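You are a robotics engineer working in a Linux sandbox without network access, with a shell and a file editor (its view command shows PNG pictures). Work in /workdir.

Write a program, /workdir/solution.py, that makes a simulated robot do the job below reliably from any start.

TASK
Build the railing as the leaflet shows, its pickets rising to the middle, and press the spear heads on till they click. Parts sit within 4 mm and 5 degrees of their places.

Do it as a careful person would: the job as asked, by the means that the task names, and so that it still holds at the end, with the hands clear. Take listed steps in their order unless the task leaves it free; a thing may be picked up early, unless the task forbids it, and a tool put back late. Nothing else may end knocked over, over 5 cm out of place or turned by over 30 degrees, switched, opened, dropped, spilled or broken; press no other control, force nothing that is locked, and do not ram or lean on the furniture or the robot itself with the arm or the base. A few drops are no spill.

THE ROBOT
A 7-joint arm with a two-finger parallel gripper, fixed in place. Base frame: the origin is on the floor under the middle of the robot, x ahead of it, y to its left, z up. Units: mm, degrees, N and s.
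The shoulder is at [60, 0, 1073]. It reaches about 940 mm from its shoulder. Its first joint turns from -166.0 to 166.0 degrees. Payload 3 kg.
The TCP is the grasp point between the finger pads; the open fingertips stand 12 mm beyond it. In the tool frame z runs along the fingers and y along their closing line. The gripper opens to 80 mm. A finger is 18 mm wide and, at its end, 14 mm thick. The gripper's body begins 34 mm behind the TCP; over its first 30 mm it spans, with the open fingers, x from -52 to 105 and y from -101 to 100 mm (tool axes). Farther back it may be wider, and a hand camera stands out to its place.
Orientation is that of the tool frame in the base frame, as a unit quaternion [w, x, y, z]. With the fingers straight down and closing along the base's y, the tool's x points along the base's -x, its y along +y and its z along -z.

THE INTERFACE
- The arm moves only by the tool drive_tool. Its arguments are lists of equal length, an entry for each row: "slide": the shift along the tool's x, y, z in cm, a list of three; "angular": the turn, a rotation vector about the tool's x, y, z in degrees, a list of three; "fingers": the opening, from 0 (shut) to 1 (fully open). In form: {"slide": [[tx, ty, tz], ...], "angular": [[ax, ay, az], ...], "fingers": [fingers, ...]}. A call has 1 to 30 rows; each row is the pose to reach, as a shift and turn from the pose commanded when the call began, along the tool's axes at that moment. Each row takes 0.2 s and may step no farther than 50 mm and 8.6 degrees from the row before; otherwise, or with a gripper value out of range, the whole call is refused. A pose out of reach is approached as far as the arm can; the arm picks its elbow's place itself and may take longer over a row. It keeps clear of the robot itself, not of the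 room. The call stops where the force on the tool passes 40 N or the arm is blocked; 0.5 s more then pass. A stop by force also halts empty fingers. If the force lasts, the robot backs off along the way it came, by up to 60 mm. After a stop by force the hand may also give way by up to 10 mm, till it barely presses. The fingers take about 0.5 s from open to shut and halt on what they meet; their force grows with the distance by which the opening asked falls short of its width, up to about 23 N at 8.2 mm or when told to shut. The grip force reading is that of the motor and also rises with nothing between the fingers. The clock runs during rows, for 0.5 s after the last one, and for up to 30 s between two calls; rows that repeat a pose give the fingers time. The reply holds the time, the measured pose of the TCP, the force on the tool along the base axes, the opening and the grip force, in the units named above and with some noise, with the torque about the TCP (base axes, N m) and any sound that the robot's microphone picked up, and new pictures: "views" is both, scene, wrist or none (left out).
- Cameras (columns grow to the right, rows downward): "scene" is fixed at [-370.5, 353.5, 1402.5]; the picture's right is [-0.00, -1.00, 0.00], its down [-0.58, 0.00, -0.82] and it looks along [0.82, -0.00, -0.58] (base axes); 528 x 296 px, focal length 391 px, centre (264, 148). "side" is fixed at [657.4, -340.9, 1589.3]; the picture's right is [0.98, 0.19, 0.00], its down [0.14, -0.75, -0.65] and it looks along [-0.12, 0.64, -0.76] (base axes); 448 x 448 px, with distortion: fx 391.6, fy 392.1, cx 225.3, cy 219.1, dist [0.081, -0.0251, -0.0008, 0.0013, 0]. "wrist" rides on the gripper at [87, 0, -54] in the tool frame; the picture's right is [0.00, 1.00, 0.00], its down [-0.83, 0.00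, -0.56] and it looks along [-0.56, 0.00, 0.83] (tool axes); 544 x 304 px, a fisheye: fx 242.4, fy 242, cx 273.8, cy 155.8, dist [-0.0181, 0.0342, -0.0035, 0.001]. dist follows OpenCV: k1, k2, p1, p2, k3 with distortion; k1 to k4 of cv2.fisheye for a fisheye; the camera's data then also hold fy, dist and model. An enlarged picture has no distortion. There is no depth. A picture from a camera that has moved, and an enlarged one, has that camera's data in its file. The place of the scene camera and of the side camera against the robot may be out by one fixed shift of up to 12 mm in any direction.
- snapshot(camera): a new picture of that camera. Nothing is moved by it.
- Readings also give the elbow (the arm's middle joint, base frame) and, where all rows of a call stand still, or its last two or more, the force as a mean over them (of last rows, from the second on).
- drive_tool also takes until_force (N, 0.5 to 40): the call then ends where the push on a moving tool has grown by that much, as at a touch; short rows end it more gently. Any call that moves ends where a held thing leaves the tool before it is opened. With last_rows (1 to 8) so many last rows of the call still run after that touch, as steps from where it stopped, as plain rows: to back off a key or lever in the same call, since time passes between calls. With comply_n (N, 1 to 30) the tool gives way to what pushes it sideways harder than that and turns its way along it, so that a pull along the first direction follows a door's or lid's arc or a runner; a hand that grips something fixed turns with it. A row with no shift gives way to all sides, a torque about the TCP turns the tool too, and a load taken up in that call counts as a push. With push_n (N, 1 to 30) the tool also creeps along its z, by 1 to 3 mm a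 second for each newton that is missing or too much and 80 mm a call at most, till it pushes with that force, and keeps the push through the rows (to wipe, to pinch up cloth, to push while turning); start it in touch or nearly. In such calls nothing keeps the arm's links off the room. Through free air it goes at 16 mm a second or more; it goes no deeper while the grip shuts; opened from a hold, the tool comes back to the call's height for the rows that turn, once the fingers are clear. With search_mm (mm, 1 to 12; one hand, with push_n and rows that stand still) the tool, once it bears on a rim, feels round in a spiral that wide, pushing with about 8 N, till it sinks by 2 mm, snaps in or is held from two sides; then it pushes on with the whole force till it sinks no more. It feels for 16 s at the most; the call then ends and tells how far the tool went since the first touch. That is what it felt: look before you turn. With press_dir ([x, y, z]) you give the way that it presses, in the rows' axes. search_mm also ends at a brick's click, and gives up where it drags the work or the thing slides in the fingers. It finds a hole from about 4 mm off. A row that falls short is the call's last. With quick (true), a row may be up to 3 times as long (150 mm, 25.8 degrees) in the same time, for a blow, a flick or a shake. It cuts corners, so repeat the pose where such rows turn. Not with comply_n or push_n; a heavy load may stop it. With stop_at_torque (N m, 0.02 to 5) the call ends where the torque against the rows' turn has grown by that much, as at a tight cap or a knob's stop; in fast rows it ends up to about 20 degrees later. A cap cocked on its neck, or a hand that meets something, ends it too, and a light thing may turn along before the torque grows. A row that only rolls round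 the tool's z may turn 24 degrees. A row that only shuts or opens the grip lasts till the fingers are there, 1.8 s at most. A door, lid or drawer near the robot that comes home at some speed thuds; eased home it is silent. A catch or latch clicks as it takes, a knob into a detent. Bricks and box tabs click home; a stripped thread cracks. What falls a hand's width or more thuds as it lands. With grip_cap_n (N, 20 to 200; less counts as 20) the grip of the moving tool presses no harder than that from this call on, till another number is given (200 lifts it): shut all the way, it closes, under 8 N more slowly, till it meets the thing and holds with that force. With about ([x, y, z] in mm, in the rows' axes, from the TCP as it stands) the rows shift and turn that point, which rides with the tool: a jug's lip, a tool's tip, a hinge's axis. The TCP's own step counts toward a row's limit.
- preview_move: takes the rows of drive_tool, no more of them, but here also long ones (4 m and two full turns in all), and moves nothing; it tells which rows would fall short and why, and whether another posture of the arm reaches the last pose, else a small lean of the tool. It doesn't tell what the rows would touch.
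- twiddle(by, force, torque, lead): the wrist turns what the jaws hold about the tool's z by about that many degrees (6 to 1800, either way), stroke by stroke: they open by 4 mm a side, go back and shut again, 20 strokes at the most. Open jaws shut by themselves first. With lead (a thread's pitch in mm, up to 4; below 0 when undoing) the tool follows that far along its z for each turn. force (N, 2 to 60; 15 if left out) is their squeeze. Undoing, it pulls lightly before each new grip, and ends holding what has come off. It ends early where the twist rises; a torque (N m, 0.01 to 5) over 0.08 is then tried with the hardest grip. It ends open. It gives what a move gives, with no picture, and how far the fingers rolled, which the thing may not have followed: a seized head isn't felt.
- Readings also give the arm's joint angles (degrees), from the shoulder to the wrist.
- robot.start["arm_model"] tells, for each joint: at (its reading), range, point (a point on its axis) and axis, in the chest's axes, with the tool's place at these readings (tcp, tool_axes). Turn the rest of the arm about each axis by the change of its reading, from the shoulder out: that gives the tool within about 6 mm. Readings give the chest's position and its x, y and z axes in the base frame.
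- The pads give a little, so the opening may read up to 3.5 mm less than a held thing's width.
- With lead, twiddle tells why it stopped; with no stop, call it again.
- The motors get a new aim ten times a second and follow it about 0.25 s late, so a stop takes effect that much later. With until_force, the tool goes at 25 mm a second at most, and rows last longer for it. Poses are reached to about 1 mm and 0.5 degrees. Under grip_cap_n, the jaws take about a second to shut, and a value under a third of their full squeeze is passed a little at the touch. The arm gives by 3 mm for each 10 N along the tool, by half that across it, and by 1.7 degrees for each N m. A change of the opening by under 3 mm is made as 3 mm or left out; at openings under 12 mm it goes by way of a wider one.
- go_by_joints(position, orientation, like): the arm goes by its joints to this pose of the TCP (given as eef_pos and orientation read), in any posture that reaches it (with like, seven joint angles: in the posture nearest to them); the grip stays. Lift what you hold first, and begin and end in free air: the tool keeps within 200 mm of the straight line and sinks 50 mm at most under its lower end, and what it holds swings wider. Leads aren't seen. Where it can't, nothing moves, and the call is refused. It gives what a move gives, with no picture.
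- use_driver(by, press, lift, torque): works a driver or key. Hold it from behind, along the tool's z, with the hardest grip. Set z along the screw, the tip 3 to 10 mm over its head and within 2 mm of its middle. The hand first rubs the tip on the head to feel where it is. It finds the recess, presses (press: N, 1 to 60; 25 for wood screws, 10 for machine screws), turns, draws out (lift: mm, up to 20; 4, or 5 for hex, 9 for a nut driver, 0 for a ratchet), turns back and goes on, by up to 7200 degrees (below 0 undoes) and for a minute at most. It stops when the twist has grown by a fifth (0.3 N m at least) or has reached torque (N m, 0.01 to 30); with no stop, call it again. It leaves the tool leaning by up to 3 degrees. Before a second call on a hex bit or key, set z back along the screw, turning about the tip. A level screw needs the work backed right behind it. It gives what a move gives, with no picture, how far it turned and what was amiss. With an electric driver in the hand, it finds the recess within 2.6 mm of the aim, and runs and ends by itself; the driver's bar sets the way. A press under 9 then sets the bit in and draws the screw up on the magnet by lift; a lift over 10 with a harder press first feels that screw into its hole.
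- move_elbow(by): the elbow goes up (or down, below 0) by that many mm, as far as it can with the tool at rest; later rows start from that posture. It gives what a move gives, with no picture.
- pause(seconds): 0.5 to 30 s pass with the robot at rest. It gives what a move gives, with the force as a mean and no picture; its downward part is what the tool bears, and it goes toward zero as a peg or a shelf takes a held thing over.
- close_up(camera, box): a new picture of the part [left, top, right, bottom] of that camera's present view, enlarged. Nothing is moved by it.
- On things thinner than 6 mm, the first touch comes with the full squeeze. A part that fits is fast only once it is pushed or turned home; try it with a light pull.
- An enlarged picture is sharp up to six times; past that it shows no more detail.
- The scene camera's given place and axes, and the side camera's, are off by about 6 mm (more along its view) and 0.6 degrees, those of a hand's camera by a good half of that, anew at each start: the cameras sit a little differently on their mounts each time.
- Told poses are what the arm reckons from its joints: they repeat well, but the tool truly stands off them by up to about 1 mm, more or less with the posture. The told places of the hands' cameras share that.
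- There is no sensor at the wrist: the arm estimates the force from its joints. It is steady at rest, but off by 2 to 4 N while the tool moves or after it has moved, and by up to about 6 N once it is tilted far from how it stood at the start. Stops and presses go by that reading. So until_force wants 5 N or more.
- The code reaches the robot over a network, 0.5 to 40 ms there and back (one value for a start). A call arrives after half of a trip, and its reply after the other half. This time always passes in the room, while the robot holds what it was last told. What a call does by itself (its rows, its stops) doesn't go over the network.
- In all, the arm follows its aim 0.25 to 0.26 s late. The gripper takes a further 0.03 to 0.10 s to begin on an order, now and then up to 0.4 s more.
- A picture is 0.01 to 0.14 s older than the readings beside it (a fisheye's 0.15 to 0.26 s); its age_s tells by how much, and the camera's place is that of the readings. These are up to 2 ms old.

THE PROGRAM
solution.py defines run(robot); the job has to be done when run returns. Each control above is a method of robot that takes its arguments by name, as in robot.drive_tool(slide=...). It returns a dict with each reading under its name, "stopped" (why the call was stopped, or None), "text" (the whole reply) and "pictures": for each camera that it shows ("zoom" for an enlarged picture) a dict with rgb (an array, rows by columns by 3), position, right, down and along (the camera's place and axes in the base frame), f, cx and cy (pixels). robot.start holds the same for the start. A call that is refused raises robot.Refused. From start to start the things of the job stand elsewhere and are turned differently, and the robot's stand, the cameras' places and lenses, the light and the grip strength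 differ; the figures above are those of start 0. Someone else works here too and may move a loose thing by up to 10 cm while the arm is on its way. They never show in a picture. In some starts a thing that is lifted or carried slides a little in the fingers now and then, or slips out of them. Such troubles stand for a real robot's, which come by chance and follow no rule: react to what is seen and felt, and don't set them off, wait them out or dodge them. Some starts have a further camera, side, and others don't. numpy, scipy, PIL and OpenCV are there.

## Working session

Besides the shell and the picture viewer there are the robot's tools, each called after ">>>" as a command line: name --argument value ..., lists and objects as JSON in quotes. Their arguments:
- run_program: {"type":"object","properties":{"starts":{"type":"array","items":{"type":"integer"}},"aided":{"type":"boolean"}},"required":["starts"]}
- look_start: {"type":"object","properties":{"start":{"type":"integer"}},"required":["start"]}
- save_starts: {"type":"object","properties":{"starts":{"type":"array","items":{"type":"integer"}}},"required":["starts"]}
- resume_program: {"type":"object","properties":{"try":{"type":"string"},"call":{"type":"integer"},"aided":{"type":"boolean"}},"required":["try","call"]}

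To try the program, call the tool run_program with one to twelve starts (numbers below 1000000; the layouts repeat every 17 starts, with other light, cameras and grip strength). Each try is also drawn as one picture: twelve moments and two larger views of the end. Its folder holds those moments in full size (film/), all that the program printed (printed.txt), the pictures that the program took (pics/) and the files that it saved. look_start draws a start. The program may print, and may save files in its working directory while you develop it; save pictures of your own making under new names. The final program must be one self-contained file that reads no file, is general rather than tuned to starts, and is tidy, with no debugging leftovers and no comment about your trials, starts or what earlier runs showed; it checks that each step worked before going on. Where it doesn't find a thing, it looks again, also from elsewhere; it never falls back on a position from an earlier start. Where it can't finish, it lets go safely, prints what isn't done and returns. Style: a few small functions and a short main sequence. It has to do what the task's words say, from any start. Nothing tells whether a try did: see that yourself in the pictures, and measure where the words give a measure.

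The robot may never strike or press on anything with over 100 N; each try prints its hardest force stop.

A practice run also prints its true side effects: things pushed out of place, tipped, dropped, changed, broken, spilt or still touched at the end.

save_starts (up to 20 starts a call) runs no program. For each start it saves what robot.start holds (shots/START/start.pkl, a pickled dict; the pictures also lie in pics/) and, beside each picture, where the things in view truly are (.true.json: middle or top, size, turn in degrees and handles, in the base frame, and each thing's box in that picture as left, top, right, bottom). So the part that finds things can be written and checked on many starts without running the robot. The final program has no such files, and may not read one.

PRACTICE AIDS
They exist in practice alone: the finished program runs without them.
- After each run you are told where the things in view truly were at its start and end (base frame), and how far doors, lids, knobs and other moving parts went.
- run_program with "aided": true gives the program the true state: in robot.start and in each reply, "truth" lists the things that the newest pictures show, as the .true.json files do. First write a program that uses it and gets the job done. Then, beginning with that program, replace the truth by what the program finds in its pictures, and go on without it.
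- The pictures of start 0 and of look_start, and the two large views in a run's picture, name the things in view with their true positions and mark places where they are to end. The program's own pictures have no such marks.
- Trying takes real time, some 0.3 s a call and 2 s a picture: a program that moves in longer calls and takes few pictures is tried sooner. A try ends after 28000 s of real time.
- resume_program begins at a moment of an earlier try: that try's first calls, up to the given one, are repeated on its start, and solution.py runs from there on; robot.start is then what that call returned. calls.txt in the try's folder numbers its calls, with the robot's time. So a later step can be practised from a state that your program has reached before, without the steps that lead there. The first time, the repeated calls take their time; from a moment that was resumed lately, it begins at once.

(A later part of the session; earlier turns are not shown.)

```bash
cd /workdir; cat src/00_head.py src/05_dev.py src/10_shape.py src/20_parts.py src/25_hand.py
```

```text
"""Builds the border railing of the leaflet.

Every part is known by its shape. Its pose is measured by fitting that shape to the edges in the
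wrist camera's pictures: before it is picked, while it is held over its place, and once it is left
there. Grips are chosen from many by reach and by room for the arm. Units are mm, degrees and N.
"""
import itertools
from collections import namedtuple
from functools import cache, cached_property

import cv2
import numpy as np
from numpy.linalg import inv as inverse
from scipy.spatial import ConvexHull, KDTree
from scipy.spatial.transform import Rotation


# ---------------------------------------------------------------- poses

def pose(turn=np.eye(3), place=(0, 0, 0)):
    T = np.eye(4)
    T[:3, :3], T[:3, 3] = turn, place
    return T


def shift(x=0.0, y=0.0, z=0.0):
    return pose(place=(x, y, z))


def spin(axis, degrees):
    c, s = np.cos(np.radians(degrees)), np.sin(np.radians(degrees))
    i, j = {"x": (1, 2), "y": (2, 0), "z": (0, 1)}[axis]
    T = np.eye(4)
    T[i, i], T[i, j], T[j, i], T[j, j] = c, -s, s, c
    return T


def nudge(v):
    """The pose of a shift v[:3] and a rotation vector v[3:]."""
    return pose(cv2.Rodrigues(np.radians(np.asarray(v[3:], float)))[0], v[:3])


def apart(A, B):
    """The nudge that takes A to B, in A's axes."""
    D = inverse(A) @ B
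    return np.r_[D[:3, 3], Rotation.from_matrix(D[:3, :3]).as_rotvec(degrees=True)]


def carry(T, points):
    return np.asarray(points, float) @ T[:3, :3].T + T[:3, 3]


def heading(v):
    return np.degrees(np.arctan2(v[1], v[0]))


def wrap(angle, period=360):
    return (angle + period / 2) % period - period / 2


def length(v):
    return np.linalg.norm(v, axis=-1)


import pickle, time  #DEV
np.set_printoptions(precision=2, suppress=True, linewidth=200)  #DEV
PICS, LOGFILE, ARMS = [], [], []  #DEV
SKIP = ('clock', 'eef_pos', 'orientation', 'force', 'torque', 'finger_gap', 'finger_force', 'joint angles', 'elbow', 'chest position', 'chest axes', "joints allow a turn about the tool's z of")  #DEV
def log(*a):  #DEV
    if not LOGFILE: LOGFILE.append(open('log.txt', 'w'))  #DEV
    print(*[round(float(x), 2) if isinstance(x, (float, np.floating)) else x for x in a], file=LOGFILE[0], flush=True)  #DEV
def note_move(arm, T):  #DEV
    r = arm.reply  #DEV
    log('   mv', TRUTH.get('calls'), r['clock'], np.array(r['eef_pos']), 'err', apart(T, arm.measured), 'F', r['force'], 'gap', r['finger_gap'], r['finger_force'], 'q', arm.q.round().astype(int), r['stopped'] or '', *[l for l in r['text'].split('\n') if l.split(':')[0] not in SKIP])  #DEV
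def note_view(arm, view, picture):  #DEV
    view.number = len(PICS); PICS.append(0)  #DEV
    w = ARMS[0]; state = dict(things=[(t.kind.name, t.T, t is w.held, bool(t.place)) for t in w.things], hold=w.hold, truth=TRUTH.get('now'))  #DEV
    with open('pics.pkl', 'ab') as f: pickle.dump((dict(picture, state=state, rgb=cv2.imencode('.png', picture['rgb'])[1]), view.opening, arm.lens, arm.table_tint, arm.reply['clock']), f)  #DEV
    log('   pic', view.number, 'f', view.f)  #DEV
TRUTH = {}  #DEV
class Spy:  #DEV
    def __init__(self, robot): self.robot, self.calls = robot, 0  #DEV
    def __getattr__(self, name):  #DEV
        f = getattr(self.robot, name)  #DEV
        if name in ('start', 'Refused'): return f  #DEV
        def call(**k):  #DEV
            self.calls += 1; TRUTH['calls'] = self.calls; r = f(**k)  #DEV
            if r.get('truth'): TRUTH['now'] = r['truth']  #DEV
            return r  #DEV
        return call  #DEV
def truly(kind, T):  #DEV
    m = carry(T, kind.shape.middle); c = [t for t in TRUTH.get('now', []) if t['name'].endswith(kind.name)]  #DEV
    if not c: return ''  #DEV
    t = min(c, key=lambda t: length(m - t['centre']))  #DEV
    return f"TRUE {(m - t['centre']).round(1)} tilt {t['tilt']}" if length(m - t['centre']) < 120 else ''  #DEV
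def note_things(work):  #DEV
    log('things', {k.name: sum(t.kind is k for t in work.things) - n for k, n in STOCK.items() if sum(t.kind is k for t in work.things) != n}, 'z', work.table.centre[2], 'cpu', time.process_time())  #DEV
    with open('things.pkl', 'ab') as f: pickle.dump(([(t.kind.name, t.T) for t in work.things], work.table.T, work.table.half, work.table.centre), f)  #DEV
# ---------------------------------------------------------------- shapes

CROSSWISE = [[1, 2], [0, 2], [0, 1]]        # for each axis, the other two


def box(x0, x1, y0, y1, z0, z1):
    return np.array(list(itertools.product((x0, x1), (y0, y1), (z0, z1))), float)


def square(width, z, x=0.0):
    return np.array([(x + i * width / 2, j * width / 2, z) for i, j in ((1, 1), (-1, 1), (-1, -1), (1, -1))])


def circle(width, z, x=0.0, y=0.0, corners=32):
    a = np.arange(corners) * 2 * np.pi / corners
    return np.c_[x + width / 2 * np.cos(a), y + width / 2 * np.sin(a), np.full(corners, z)]


def stack(section, *levels):
    return np.vstack([section(width, z) for width, z in levels])


class Shape:
    """A thing made of convex solids, with outlines (corners, facing along z) drawn on it.

    points lie on its edges, core inside it (outside a bore along z) and halo round it.
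    """

    def __init__(self, solids, outlines=(), step=2.0, bore=0.0):
        self.solids, self.corners, self.step, self.planes, edges = solids, np.vstack(solids), step, [], []
        for corners in solids:
            hull = ConvexHull(corners)
            self.planes.append(np.unique(hull.equations.round(4), axis=0))
            for i, (face, neighbours) in enumerate(zip(hull.simplices, hull.neighbors)):
                for k, j in enumerate(neighbours):
                    if j > i and hull.equations[i, :3] @ hull.equations[j, :3] < 0.9999:
                        edges.append((*corners[np.delete(face, k)], *hull.equations[[i, j], :3]))
        for corners, facing in outlines:
            edges += [(a, b, (0, 0, facing), (0, 0, 0)) for a, b in zip(corners, np.roll(corners, 1, 0))]
        rows, dense = [], []
        for a, b, one, other in edges:
            count = max(1, round(min(length(b - a) / step, 3 * np.sqrt(length(b - a) / step))))
            rows += [(a + (b - a) * (k + 0.5) / count, (b - a) / length(b - a), one, other) for k in range(count)]
            dense.append(np.linspace(a, b, 2 + int(length(b - a) / step)))
        self.points, self.ways, self.one, self.other = np.array(rows, float).transpose(1, 0, 2)
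        self.sharp = np.sum(self.one * self.other, 1) < 0.9
        self.low, self.high = self.corners.min(0), self.corners.max(0)
        self.middle, self.radius = (self.low + self.high) / 2, length(self.high - self.low) / 2
        cloud = np.random.default_rng(0).uniform(self.low - 8 * step, self.high + 8 * step, (20000, 3))
        depth = np.maximum(self.gap(cloud), bore / 2 - length(cloud[:, :2]))
        self.core, self.halo = cloud[depth < -0.4 * step], cloud[(depth > 3 * step) & (depth < 7 * step)]
        self.skin = np.vstack([thinned(np.vstack([self.corners, *dense]), 2 * step),
                               thinned(cloud[(depth < 0) & (depth > -2 * step)], 4 * step)])

    def hides(self, eye, points):
        """Which of the points lie behind this thing, seen from the eye."""
        hidden = np.zeros(len(points), bool)
        for planes in self.planes:
            out = planes[:, :3] @ eye + planes[:, 3] + 0.15
            rate = (points - eye) @ planes[:, :3].T
            cross = -out / np.where(abs(rate) < 1e-9, 1e-9, rate)
            enter = np.where(rate < 0, cross, 0).max(1)
            hidden |= np.maximum(enter, 0) < np.where(rate >= 0, cross, 1).min(1).clip(max=1)
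        return hidden

    def lift_over(self, points, up, margins):
        """How far this thing must go along up to be clear of the points by their margins, and to stay so."""
        lift = 0.0
        for planes in self.planes:
            rate = planes[:, :3] @ up + 1e-9
            cross = (points @ planes[:, :3].T + planes[:, 3] - margins[:, None]) / rate
            leave, enter = cross[:, rate < 0].min(1), cross[:, rate > 0].max(1)
            lift = leave[leave > enter].max(initial=lift)
        return lift

    def gap(self, points):
        """How far each point lies outside this thing, at the least."""
        return np.min([(points @ planes[:, :3].T + planes[:, 3]).max(-1) for planes in self.planes], 0)


def thinned(points, cell):
    return points[np.unique(np.floor(points / cell), axis=0, return_index=True)[1]]


# ---------------------------------------------------------------- the parts

PITCH, SEAT, BEAM = 64, 12, 38        # bottom rail: holes apart, their floor, its top
HOLES = [PITCH * k for k in range(-2, 3)]
SLOTS = [42 * k for k in range(-2, 3)]        # of the picket stand
UPRIGHT, LYING, FLIPPED = np.eye(4), spin("y", 90), spin("x", 180)
QUARTERS = [spin("z", a) for a in (0, 90, 180, 270)]
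EIGHTHS = [turn @ way for way in (UPRIGHT, FLIPPED) for turn in QUARTERS]


class Kind:
    """A sort of thing: how it looks, which turns leave it the same, and how it rests on the table.

    The first of its rests is the usual one; halts are the poses in which it may be put down on the way.
    """

    def __init__(self, name, shape, colour, rests, turns=QUARTERS[::2], halts=()):
        self.name, self.shape, self.colour, self.turns = name, shape, colour, np.array(turns)
        self.rests, self.halts = rests, []
        for T in [turn @ halt for halt in halts for turn in QUARTERS]:
            if not any(np.allclose(T @ turn, other) for turn in turns for other in self.halts):
                self.halts.append(T)


def picket(name, size):
    shape = Shape([stack(square, (10, 0), (10, size - 7), (4, size))])
    return Kind(name, shape, "iron", [shift(z=5) @ LYING], QUARTERS, [shift(z=5) @ LYING, UPRIGHT])


def holes(width, z, facing=1):
    return [(square(width, z, x), facing) for x in HOLES]


def flange(side):
    return np.vstack([box(-150, 150, 7.2 * side, 12 * side, 4.7, 8.2),
                      box(-148.5, 148.5, 8.7 * side, 10.5 * side, 9.7, 9.7)])


BASE = Kind("bottom rail", Shape(
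    [box(-160, 160, -13, 13, 6, BEAM), box(120, 160, -70, 70, 0, 6), box(-160, -120, -70, 70, 0, 6)],
    holes(14.3, BEAM) + [(circle(9, 6, x, y, 12), 1) for x in (-140, 140) for y in (-52, 52)]), "red", [UPRIGHT])
PICKETS = SHORT, MEDIUM, LONG = picket("short picket", 170), picket("medium picket", 190), picket("long picket", 210)
COLLAR_RESTS = [shift(z=25), shift(z=15) @ LYING]
COLLAR = Kind("collar", Shape(
    [stack(circle, (24.2, 25 * s), (24.2, 20 * s), (19.5, 14 * s)) for s in (1, -1)]
    + [stack(circle, (19.5, -14), (27.5, -8), (30, -3.5), (30, 3.5), (27.5, 8), (19.5, 14))],
    [(square(13.2, 25 * s), s) for s in (1, -1)], 1.5),
    "brass", COLLAR_RESTS, EIGHTHS, COLLAR_RESTS)
CHANNEL = Kind("channel rail", Shape(
    [box(-150, 150, -12, 12, 0, 4.7), flange(1), flange(-1)], holes(14.2, 4.7) + holes(12, 0, -1)),
    "red", [shift(z=14), UPRIGHT], halts=[UPRIGHT])
RING_RESTS = [shift(z=33.5) @ spin("x", 90), shift(z=25.5) @ spin("x", 90), shift(z=6)]
RING = Kind("ring", Shape(
    [stack(circle, (51, -5.9), (51, 5.9))], [(circle(45, 5.9 * s), s) for s in (1, -1)], 1.5, bore=45),
    "iron", RING_RESTS, [spin("z", a) @ way for way in (UPRIGHT, FLIPPED) for a in range(0, 360, 5)], RING_RESTS[1:])
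FLAT = Kind("flat rail", Shape([box(-150, 150, -12, 12, -2.5, 2.5)], holes(13.7, 2.5) + holes(13.7, -2.5, -1)),
            "iron", [shift(z=16.5), shift(z=2.5)], EIGHTHS[::2], [shift(z=2.5)])
SPEAR_RESTS = [shift(z=8.4) @ spin("y", 89), UPRIGHT]
SPEAR = Kind("spear head", Shape(
    [stack(square, (16.7, 0), (16.7, 20)), stack(square, (17.1, 20), (17.1, 23), (8, 26)),
     stack(square, (8, 26), (18, 34), (2.4, 58))], [(square(13, 0), -1)], 1.0),
    "brass", SPEAR_RESTS, QUARTERS, SPEAR_RESTS)

LEAFLET = Kind("leaflet", Shape([np.array([(x, y, z) for x in (-210, 210) for y, z in ((0, 0), (126, 269), (190, 0))])],
                                step=6.0), "paper", [UPRIGHT], [UPRIGHT])
STAND = Kind("picket stand", Shape([box(-105, 105, -40, 40, 0, 35)], step=3.0), "wood", [UPRIGHT])
CRADLES = Kind("ring stand", Shape(
    [box(-72, 72, -45, 45, 0, 8)] + [box(x - 23, x + 23, y + 6.7 * s, y + 10.7 * s, 8, 14)
                                     for x in (-42, 42) for y in (-28, 28) for s in (1, -1)]), "wood", [UPRIGHT])
TRESTLE = Kind("trestle", Shape([box(x - 7.5, x + 7.5, -47, 47, 0, 14) for x in (-90, 90)] + [box(-90, 90, -8, 8, 0, 10)]),
               "wood", [UPRIGHT])
POINTED = (LEAFLET, SPEAR, *PICKETS)        # these look different from their two ends


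# ---------------------------------------------------------------- the hand and its grips

LENS = shift(87, 0, -54) @ spin("y", -34.26) @ spin("z", 90)        # the wrist camera in the tool's axes
PALM = Shape([np.vstack([box(-20, 20, -101, 100, -34, -34), box(-32, 32, -104, 102, -126, -85)])], step=6.0)
FITTINGS = Shape([box(-52, -25, -21, 21, -88, -44), carry(LENS, box(-14, 14, -14, 14, -30, 0)),
                  np.vstack([box(20, 30, -9, 9, -112, -94), box(86, 104, -9, 9, -84, -68)])], step=6.0)
PAD = np.array([[(8.9, 2, 9.3), (8.9, 9.45, 9.3)], [(8.9, 9.45, 9.3), (8.9, 9.45, -6.3)],      # edges of a black pad
                [(8.9, 7.95, -6.3), (-8.7, 8.25, -5.8)], [(-8.7, 2, -5.8), (-8.7, 8.25, -5.8)]])


@cache
def fingers(opening):
    half = opening / 2
    return Shape([np.vstack([box(-9, 9, s * half, s * (half + 14), -6, 12),
                             box(-10.5, 10.5, s * (half + 3), s * (half + 26), -40, -30)]) for s in (1, -1)], step=6.0)


def pad_edges(opening):
    """Points on the edges of both pads, and the edges' directions there."""
    ends = np.vstack([(PAD + (0, opening / 2, 0)) * (1, side, 1) for side in (1, -1)])
    spans = ends[:, 1] - ends[:, 0]
    points = ends[:, 0] + np.linspace(0.15, 0.85, 10)[:, None, None] * spans
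    return points.reshape(-1, 3), np.tile(spans / length(spans)[:, None], (10, 1))


def hand_pose(place, bearing, tilt=0.0, roll=0.0):
    """The tool pointing down, then tilted towards the bearing; that lowers its camera unless roll is 180."""
    return shift(*place) @ spin("z", bearing) @ spin("y", 180 - tilt) @ spin("z", roll)


class Grip:
    """A way to hold a thing: the tool's pose in the thing's axes, the width held, and a cost for being less sure."""

    def __init__(self, hold, width, cost=0.0):
        self.hold, self.width, self.cost, self.opening = hold, width, cost, round(width) + 11


def grips_at(frame, width, tilts, cost=0.0, yaws=(0,), floor=np.inf):
    """Grips at a frame's origin, from above in its axes, drawn back so that the fingertips clear a floor that far below."""
    grips = []
    for tilt, yaw in itertools.product(tilts, yaws):
        slant = np.radians(abs(tilt))
        back = max(0, 12 * np.cos(slant) + 9 * np.sin(slant) + 1.6 - floor)
        grips.append(Grip(frame @ hand_pose((0, 0, back), yaw, tilt), width, cost + abs(tilt) / 200))
    return grips


def picket_grips(kind):
    top, middle = shift(z=kind.shape.high[2] - 15), shift(z=kind.shape.middle[2] + 10) @ LYING
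    return (grips_at(top, 10, (0, 10, -10, 20, -20, 30, -30)) + grips_at(top, 10, (-40, 40, 50), 0.6)
            + grips_at(middle, 10, (-28, -15, 0, 15), 1.5, BOTH_WAYS, floor=5)
            + [grip for x in (-45, -25, 30, 55) for grip in grips_at(middle @ shift(x), 10, (-25, 0), 2.5, BOTH_WAYS, floor=5)])


def rail_grips(on_trestle, on_table):
    """on_trestle and on_table tell how far below the rail's origin the fingertips may reach there."""
    return (grips_at(UPRIGHT, 24, (0, 8, -8), floor=on_trestle)
            + grips_at(UPRIGHT, 24, (20, -20, -35), 0.5, floor=on_trestle)
            + [grip for x in (-20, 20) for grip in grips_at(shift(x), 24, (0, 20, -20, -35), 1.5, floor=on_trestle)]
            + grips_at(UPRIGHT, 24, (0, -20), 1.0, floor=on_table))


BOTH_WAYS, EDGEWISE = (0, 180), spin("x", -90)
GRIPS = {kind: picket_grips(kind) for kind in PICKETS}
SIDES = [spin("z", yaw) for yaw in range(0, 90, 15)]        # of a collar
GRIPS[COLLAR] = [grip for side in SIDES for grip in (
    grips_at(side @ shift(z=1), 30, (-20, -35, -45, -53))
    + grips_at(side @ shift(z=26), 24, (0, 20, -20, -35), 0.1)
    + grips_at(side @ shift(3, 0, 28), 24, (-45,), 0.6)
    + grips_at(side @ LYING @ shift(z=3), 30, (30, 15, 0, -20, -40), 1.2)                       # when it lies
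    + grips_at(side @ LYING @ shift(z=3), 50, (0, -20, -40), 1.2, (90,)))]                      # by its ends
GRIPS[CHANNEL], GRIPS[FLAT] = rail_grips(2.6, 0), rail_grips(6, 2.5)
GRIPS[RING] = (grips_at(EDGEWISE @ shift(z=28), 11.8, (0,))                                     # by its faces
               + grips_at(EDGEWISE, 51, (0, -15, -30, -45), 0.5, (90, 270))                     # across it
               + grips_at(UPRIGHT, 51, (0, -20, -45, 31), 0.5, floor=6)
               + grips_at(shift(y=24), 3, (0, -20), 1.0, BOTH_WAYS, floor=6))                   # by its wall
GRIPS[SPEAR] = (grips_at(shift(z=11) @ LYING, 16.7, (-45, -40, -30, -20, -10, 0, 10), 0.0, BOTH_WAYS, floor=8.4)
                + grips_at(shift(z=29) @ LYING, 17.5, (-45, -30, 30), 0.6, BOTH_WAYS, floor=8.4)
                + grips_at(shift(z=29), 17.5, (0, 10, -10, 20, -20, 30, -30), 0.3)
                + grips_at(shift(z=36), 17.5, (-25, -30, -35), 0.8)
                + grips_at(shift(z=29) @ EDGEWISE, 58, (0, -15, -30, -45), 0.8, BOTH_WAYS, floor=8.4))    # by its ends
```

```bash
cd /workdir; cat src/60_work.py
```

```text
# ---------------------------------------------------------------- the arm among the things

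class Trouble(Exception):
    """A step did not work out."""


class Work:
    """The arm at its table, what is known of the things there, and the one that it holds."""

    def __init__(self, robot):
        self.arm, self.table, self.base, self.things = Arm(robot), None, None, []
        self.held, self.hold, self.width = None, None, 0.0        # hold is the tool's pose in the held thing's axes
        self.origin = None        # the lane by which it was taken
        self.poles = [picture["position"] for name, picture in robot.start["pictures"].items() if name != "wrist"]
        ARMS.append(self)  #DEV

    def others(self, thing=None):
        return [other for other in self.things if other not in (thing, self.held)]

    def loose(self, kind):
        return [thing for thing in self.things if thing.kind is kind and not thing.place]

    def built(self):
        return [thing for thing in self.things if thing.place]

    def room(self, things=None):
        return Room(self.arm.chain, self.table, self.others() if things is None else things, self.poles)

    def lose(self, thing, how):
        self.things.remove(thing)
        self.held = None if thing is self.held else self.held
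        raise Trouble(f"a {thing.kind.name} {how}")

    def check_grip(self):
        if self.held and self.arm.gap < self.width / 2:
            self.lose(self.held, "slipped out of the fingers")

    def go(self, q):
        """Takes the arm to a posture: straight up till it is clear, then by a free way."""
        arm, room, opening = self.arm, self.room(), round(self.arm.gap)
        held = (self.held.kind.shape, inverse(self.hold)) if self.held else None
        up = room.lift(arm.T, opening, 13, held)
        if up > 0:
            arm.move(shift(z=up + 1) @ arm.T, step=12, until_force=15)
        way = room.route(arm.q, q, opening, held)
        if way is None:
            raise Trouble("there is no free way for the arm")
        for posture in way:
            if posture is way[-1]: inject(self, q=posture)  #DEV
            arrived = arm.swing(posture)
            self.check_grip()
            if not arrived:
                raise Trouble("the arm was stopped on its way")

    def views_of(self, things, from_here=True):
        """Yields views of some things: from where the arm stands, then from other sides."""
        corners = np.vstack([thing.corners for thing in things])
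        if from_here:
            yield self.arm.look(surround(corners, 14))
        points = np.vstack([carry(T, shape.points[::1 + len(shape.points) // 60]) for shape, T in things])
        for q in viewpoints(self.room(), points, self.others()):
            self.go(q)
            yield self.arm.look(surround(corners, 25))

    def base_in(self, views):
        """The pose of the bottom rail as the views show it, or None."""
        base = self.base
        T, support = fit(views, BASE, base.T, base.T, (1.5, 1.5, 0.5, 0.03, 0.03, 0.4), [thing for thing in self.things if thing is not base])
        log('  base', support, apart(base.T, T))  #DEV
        return T if support > SEEN else None

    def move_base(self, T):
        """Notes a new pose of the bottom rail, and so of all that is built on it."""
        self.base.T, self.table.centre[2] = T, T[2, 3]
        for thing in self.built():
            thing.T = thing.place.T


def surround(points, margin):
    """The points, and more that lie so far from them."""
    return np.vstack([points + margin * way for way in (*np.eye(3), *-np.eye(3))])


# ---------------------------------------------------------------- looking over the table

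def get_bearings(work):
    """Looks the table over from above, sets the camera right by the finger pads and the bottom rail, and takes stock."""
    arm = work.arm
    arm.move(shift(z=arm.chain.shoulder[2] + 150 - arm.T[2, 3]) @ arm.T, opening=80)
    for turn in (0, 9, -9):
        views, pad_views = [arm.look() for q in lookouts(arm, turn) if arm.swing(q)], []
        for opening in (30, 80):
            arm.fingers(opening)
            pad_views.append(arm.look(carry(arm.T, box(-25, 25, -opening / 2 - 25, opening / 2 + 25, -15, 20))))
        found = first_sight(views, pad_views, work_point(arm))
        if found:
            arm.lens, work.table, work.base = found
            arm.table_tint, work.things = work.table.tint, [work.base]
            take_stock(views, work.table, work.things, fallen=False)
            note_things(work)  #DEV
            return
    raise Trouble("the bottom rail was not found")


def survey(work, turn, places):
    """Looks the table over again: forgets what is no longer where it was, and finds what is missing, also in the places."""
    views, base = [], work.base
    work.go(work.arm.q)
    work.arm.fingers(80)
    for q in lookouts(work.arm, turn):
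        work.go(q)
        views.append(work.arm.look())
    for thing in work.others(base):
        if not thing.place and measure(views, thing.kind, thing.T, work.others(thing), 2)[1] < least_support(thing.kind):
            work.things.remove(thing)
    if work.base_in(views) is None:
        for found in find(views, work.table, BASE, [thing for thing in work.others(base) if not thing.place], 1, fallen=False):
            work.move_base(min(found.T @ BASE.turns, key=lambda T: length(apart(base.T, T)[3:])))
    for thing in [Thing(place.kind, place.T, place) for place in places]:
        if missing(thing.kind, work.things) and sits(work, thing, views, base.T):
            work.things.append(thing)
            if amiss(work, [thing], False):
                work.things.remove(thing)
    take_stock(views, work.table, work.things, fallen=True)
    note_things(work)  #DEV


def examine(work, thing):
    """Measures a fallen thing in close views from several sides, and forgets it if they do not show it."""
    kind, others, views = thing.kind, work.others(thing), list(work.views_of([thing], from_here=False))
    thing.doubtful = False
    if not views:
        return
    below = np.array([*thing.middle[:2], work.table.centre[2]])
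    fits = refits(views, kind, thing.T, others) + askew(views, work.table, kind, others, 1, below, kind.shape.radius + 80)
    thing.T, support = max(fits, key=lambda entry: entry[1])
    log('  found close', kind.name, np.array([support for _, support in fits]), thing.middle, np.degrees(np.arccos(thing.T[2, 2] * .99999)), truly(kind, thing.T))  #DEV
    if support < (SEEN if kind is CHANNEL else SEEN + 0.12):
        work.things.remove(thing)
    elif kind in PICKETS:
        ends = thing.T, thing.T @ shift(z=kind.shape.high[2]) @ FLIPPED
        log('  tips', [tip_shown(views, kind, T, others) for T in ends])  #DEV
        thing.T = max(ends, key=lambda T: tip_shown(views, kind, T, others))


def locate(work, thing):
    """Measures a resting thing closely; tells whether it lay as it was thought to."""
    kind, was = thing.kind, thing.T
    either_way = kind is SPEAR and was[2, 2] < 0.5
    sliding = either_way or kind in (CHANNEL, FLAT)
    for count, view in enumerate(work.views_of([thing])):
        fits = [measure([view], kind, T, work.others(thing), 8, sliding) for T in both_ways(kind, was)[:1 + either_way]]
        T, support = max(fits, key=lambda entry: entry[1])
        log('  locate', kind.name, support, apart(was, T), truly(kind, T))  #DEV
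        if support > SEEN:
            thing.T = min(T @ kind.turns, key=lambda T: length(apart(was, T)[3:]))
            return count == 0 and alike(was, thing.T)
    work.lose(thing, "is not where it was")


def alike(A, B):
    off = apart(A, B)
    return length(off[:3]) < 4 and length(off[3:]) < 4


def sits(work, thing, views, base):
    """Whether the views show a part in its place on the bottom rail, which they show at base."""
    goal, middle = base @ thing.place.own, thing.kind.shape.middle
    T, support = fit(views, thing.kind, goal, level(goal, thing.kind), (2, 2, 2, 2, 2, 2), work.others(thing), 2.5)
    log('  sits', thing.kind.name, support, apart(goal, T), truly(thing.kind, T))  #DEV
    return support > (0.25 if thing.kind is RING else SEEN) and length(carry(T, middle) - carry(goal, middle)) < 3.5


def amiss(work, things, from_here):
    """Those of some parts of the railing that no view shows in their places."""
    for view in work.views_of(things, from_here):
        base = work.base_in([view])
        things = [thing for thing in things if not sits(work, thing, [view], work.base.T if base is None else base)]
        if not things:
            break
    return things


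# ---------------------------------------------------------------- taking and leaving things

def take(work, thing, lane):
    """Comes down the lane on a thing, grips it and lifts it."""
    arm, grip = work.arm, lane.grip
    tool = thing.T @ lane.hold
    tool = shift(z=work.room(work.others(thing)).lift(tool, grip.opening)) @ tool
    above = shift(z=arm.T[2, 3] - tool[2, 3]) @ tool
    arm.move(above, opening=grip.opening, rests=2)
    if not arm.move(tool, until_force=8, step=10) and length(apart(arm.T, tool)[:3]) > 2.5:
        arm.move(above, step=15)
        grip.cost += 0.5
        work.lose(thing, "could not be reached by the fingers")
    arm.fingers(0)
    if not max(grip.width - 4.5, grip.width / 2) < arm.gap < grip.width + 2.5:
        arm.fingers(grip.opening)
        arm.move(above, step=15)
        grip.cost += 0.5
        work.lose(thing, "was missed by the fingers")
    work.held, work.hold, work.width = thing, inverse(thing.T) @ arm.T, grip.width
    work.origin = lane._replace(place=Place(thing.kind, thing.T), hold=work.hold)
    inject(work, tool=above)  #DEV
    arm.move(shift(z=lane.place.rise + 10) @ arm.T, step=8)
    arm.move(above, step=15)
    work.check_grip()


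def aim(work, place):
    """Looks at the held thing over its place: measures how it is held, and where the bottom rail is."""
    arm, thing = work.arm, work.held
    thing.T = arm.T @ inverse(work.hold)
    mouth = carry(place.T, thing.kind.shape.corners) + (0, 0, place.rise)
    view = arm.look(surround(np.vstack([thing.corners, mouth, mouth - (0, 0, 30)]), 25))
    work.check_grip()
    span = np.array([8, 0.3, 8, 0.2, 0.1 if thing.kind is RING else 6, 0.2])
    T, support = search([view], thing.kind, arm.T @ inverse(work.hold), arm.T, span, work.others())
    log('  held', thing.kind.name, support, apart(work.hold, inverse(T) @ arm.T), truly(thing.kind, T))  #DEV
    if support < SEEN:
        raise Trouble(f"a {thing.kind.name} has shifted in the fingers")
    thing.T, work.hold = T, inverse(T) @ arm.T
    base = work.base_in([view]) if place.base else None
    if base is not None:
        work.move_base(work.base.T @ nudge(apart(work.base.T, base) / 2))
    elif place.base and place.kind in PICKETS and view.holds(view.pixels(place.T, (0, 0, place.rise)), 60):
        raise Trouble("the bottom rail is not where it was")


def centre_on_groove(work, place):
    """Moves a ring that hangs just over the channel rail to the middle of its groove."""
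    arm, channel = work.arm, next(thing for thing in work.built() if thing.kind is CHANNEL)
    view = arm.look(surround(carry(place.T, RING.shape.corners), 12))
    work.held.T = arm.T @ inverse(work.hold)
    groove = shifted_by_rims(view, channel.T, [thing for thing in work.things if thing is not channel])
    log('  groove', apart(channel.T, groove)[1], 'ring', apart(groove, work.held.T)[1], 'tilt', work.held.T[2, 2], truly(RING, work.held.T))  #DEV
    arm.move(shift(*-apart(groove, work.held.T)[1] * groove[:3, 1]) @ arm.T, rests=1)


def lower(work, place, aside):
    """Lowers the held thing into its place as far as there is room for the hand; tells whether it went."""
    arm, tool = work.arm, place.T @ work.hold
    low = work.room().lift(tool, round(work.width) + 11)
    log('  lower', place.kind.name, 'low', low, 'rise', place.rise)  #DEV
    entered = max(low, place.rise - 8)
    arm.move(shift(*aside, place.rise + 6) @ tool, rests=1)
    free = arm.move(shift(*aside, entered) @ tool, step=2, until_force=8)
    if place.kind is SPEAR and place.base:
        arm.sounds = ""
        if free:
            arm.move(shift(z=-8) @ tool, step=2, until_force=22)
        return "snap" in arm.sounds
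    if free and entered > low:
        arm.move(shift(z=low) @ tool, step=10, until_force=8)
    if place.kind is RING and place.base:
        centre_on_groove(work, place)
    return not place.base or arm.T[2, 3] - tool[2, 3] < max(low + 3, place.slack)


def let_go(work, lane):
    """Opens the fingers and draws the hand up the lane."""
    arm, thing = work.arm, work.held
    arm.fingers(round(work.width) + 11)
    work.held, thing.T, thing.place = None, lane.place.T, lane.place if lane.place.base else None
    arm.move(shift(z=max(lane.top, arm.T[2, 3] - (thing.T @ work.hold)[2, 3])) @ thing.T @ work.hold, step=20)
    arm.fingers(80)


def leave(work, lane):
    """Brings the held thing by the lane to its place, and lets go of it there."""
    arm, place = work.arm, lane.place
    for _ in range(3):
        work.go(lane.q)
        aim(work, place)
        if alike(work.hold, lane.hold):
            break
        lane = next(iter(lanes(work.room(), place, [Grip(work.hold, work.width)]).values()), None)
        if lane is None:
            raise Trouble(f"a {place.kind.name} is held so that it cannot be put in its place")
        work.hold = lane.hold
    for aside in [(0, 0)] * 2 + [carry(spin("z", 60 * k), (2.5, 0, 0))[:2] for k in (0, 3, 1, 4, 2, 5)]:
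        arm.move(shift(z=place.rise + 12) @ place.T @ work.hold, step=15)
        aim(work, place)
        went = lower(work, place, aside)
        work.check_grip()
        if went:
            return let_go(work, lane)
    raise Trouble(f"a {place.kind.name} does not go into its place")


def put_back(work):
    """Lays the held thing down where it was taken from, however it now sits in the fingers."""
    arm, lane = work.arm, work.origin
    log('PUT BACK')  #DEV
    work.go(lane.q)
    work.hold, tool = lane.hold, lane.place.T @ lane.hold
    arm.move(shift(z=lane.top) @ tool)
    arm.move(tool, step=6, until_force=8)
    let_go(work, lane)
    lane.grip.cost += 0.5


def transfer(work, thing, onward):
    """Takes a thing with one of the grips that have a lane onward, and leaves it where that lane ends."""
    for _ in range(3):
        picks = ways_to(work, thing, onward)
        if not picks:
            raise Trouble(f"a {thing.kind.name} cannot be gripped where it is")
        lane = min(picks.values(), key=lambda lane: lane.cost + onward[lane.grip].cost)
        log('transfer', thing.kind.name, 'grip', GRIPS[thing.kind].index(lane.grip), lane.cost, onward[lane.grip].cost, 'tops', lane.top, onward[lane.grip].top, 'goal' if onward[lane.grip].place.base else 'halt', onward[lane.grip].place.own[:3, 3])  #DEV
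        work.go(lane.q)
        if locate(work, thing):
            break
    take(work, thing, lane)
    work.hold = onward[lane.grip].hold @ inverse(lane.hold) @ work.hold
    leave(work, onward[lane.grip])


def ways_to(work, thing, grips, others=None):
    """The lanes by which a resting thing can be taken with these grips."""
    place = Place(thing.kind, thing.T, 30 if thing.kind in PICKETS else 10)
    return lanes(work.room(work.others(thing) if others is None else others), place, grips)


# ---------------------------------------------------------------- building

def choose(work, places):
    """A loose part and the lanes that lead it to one of the places, the far ones first, if need be by way of the table."""
    for place in sorted(places, key=lambda place: -length((place.T[:3, 3] - work.arm.chain.shoulder)[:2])):
        grips, parts = GRIPS[place.kind], work.loose(place.kind)
        onward = lanes(work.room(), place, grips[:1] if place.kind is RING else grips) if parts else {}
        for detour in (False, True) if onward else ():
            onward = by_way_of_halts(work.room(), place.kind, grips, onward) if detour else onward
            costs = {thing: lane.cost + onward[grip].cost for thing in parts for grip, lane in
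                     sorted(ways_to(work, thing, onward).items(), key=lambda entry: -entry[1].cost - onward[entry[0]].cost)}
            if costs:
                return min(costs, key=costs.get), onward
    raise Trouble(f"no {places[0].kind.name} is in sight and within reach")


def shut_in(work, steps):
    """The loose parts that are in the railing's way, or could not be gripped once it has grown as far as their step."""
    found, built = [], []
    railing = [Thing(place.kind, place.T) for places in steps for place in open_places(work, places)]
    for places in steps:
        built += [Thing(place.kind, place.T) for place in open_places(work, places)]
        for thing in [thing for kind in dict.fromkeys(place.kind for place in places) for thing in work.loose(kind)]:
            skin = carry(thing.T, thing.kind.shape.skin)
            others = [other for other in work.others(thing) if other.place or other.kind not in PICKETS]
            if (any(shape.gap(carry(inverse(T), skin)).min() < 8 for shape, T in railing)
                    or thing.kind not in PICKETS and not ways_to(work, thing, GRIPS[thing.kind], others + built)):
                found.append(thing)
    return found


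def bring_forward(work, thing, steps):
    """Moves a part, if it can be gripped now, to where the finished railing leaves it in reach; tells whether it did."""
    grips = list(ways_to(work, thing, GRIPS[thing.kind]))
    room = work.room(work.others(thing) + [Thing(place.kind, place.T) for places in steps for place in places])
    found = [lane for halt in (halts(room, thing.kind) if grips else ()) for lane in lanes(room, halt, grips).values()]
    if found:
        transfer(work, thing, {lane.grip: lane for lane in sorted(found, key=lambda lane: -lane.cost)})
    return bool(found)


def open_places(work, places):
    return [place for place in places if not any(thing.place is place for thing in work.things)]


def advance(work, places):
    """Brings one more part towards its place, and checks it there; after the last of a step, checks them all."""
    thing, onward = choose(work, open_places(work, places))
    transfer(work, thing, onward)
    wrong = amiss(work, [thing], True) if thing.place else []
    if not wrong and not open_places(work, places):
        wrong = amiss(work, [thing for thing in work.things if thing.place in places], False)
    if wrong:
        work.lose(wrong[0], "does not sit in its place")


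def recover(work, turn, places):
    """Frees the hand, and finds out how everything lies."""
    if work.held:
        put_back(work)
    survey(work, turn, places)
    for thing in [thing for thing in work.things if thing.doubtful]:
        examine(work, thing)


def build(work, steps):
    """Carries out the steps in their order, and goes on after a trouble as long as there are not too many."""
    early, troubles, unsure = shut_in(work, steps), 0, False
    for _ in range(90):
        places = next((places for places in steps if open_places(work, places)), None)
        if places is None:
            return
        try:
            if unsure:
                recover(work, 9 * (troubles % 3 - 1), open_places(work, places))
                early, unsure = shut_in(work, steps), False
            else:
                early = [thing for thing in early if thing in work.loose(thing.kind) and not bring_forward(work, thing, steps)]
                advance(work, places)
        except Trouble as trouble:
            troubles, unsure = troubles + 1, True
            log('TROUBLE', trouble)  #DEV
            if too_many(work, trouble): raise  #DEV
            if troubles > 15:
                raise
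    raise Trouble("the work is not getting on")


def stand_clear(work):
    """Puts back what is still held, and takes the hand well away."""
    try:
        if work.held:
            put_back(work)
        work.go(lookouts(work.arm)[2])
    except (Trouble, work.arm.robot.Refused) as trouble:
        print(f"The hand could not be taken away: {trouble}.")


def run(robot):
    robot = Spy(robot)  #DEV
    work, steps = Work(robot), []
    try:
        get_bearings(work)
        plan_drops(work)  #DEV
        steps = design(work.base)
        build(work, steps)
        for thing in amiss(work, work.built(), False):
            print(f"Not confirmed: a {thing.kind.name} was not seen in its place at the end.")
    except (Trouble, robot.Refused) as trouble:
        left = [place.kind.name for places in steps for place in open_places(work, places)]
        print(f"Stopped because {trouble}. Not done: {', '.join(left) or 'the railing'}.")
    if work.table:
        stand_clear(work)
    log('end', work.arm.reply['clock'], time.process_time())  #DEV
```

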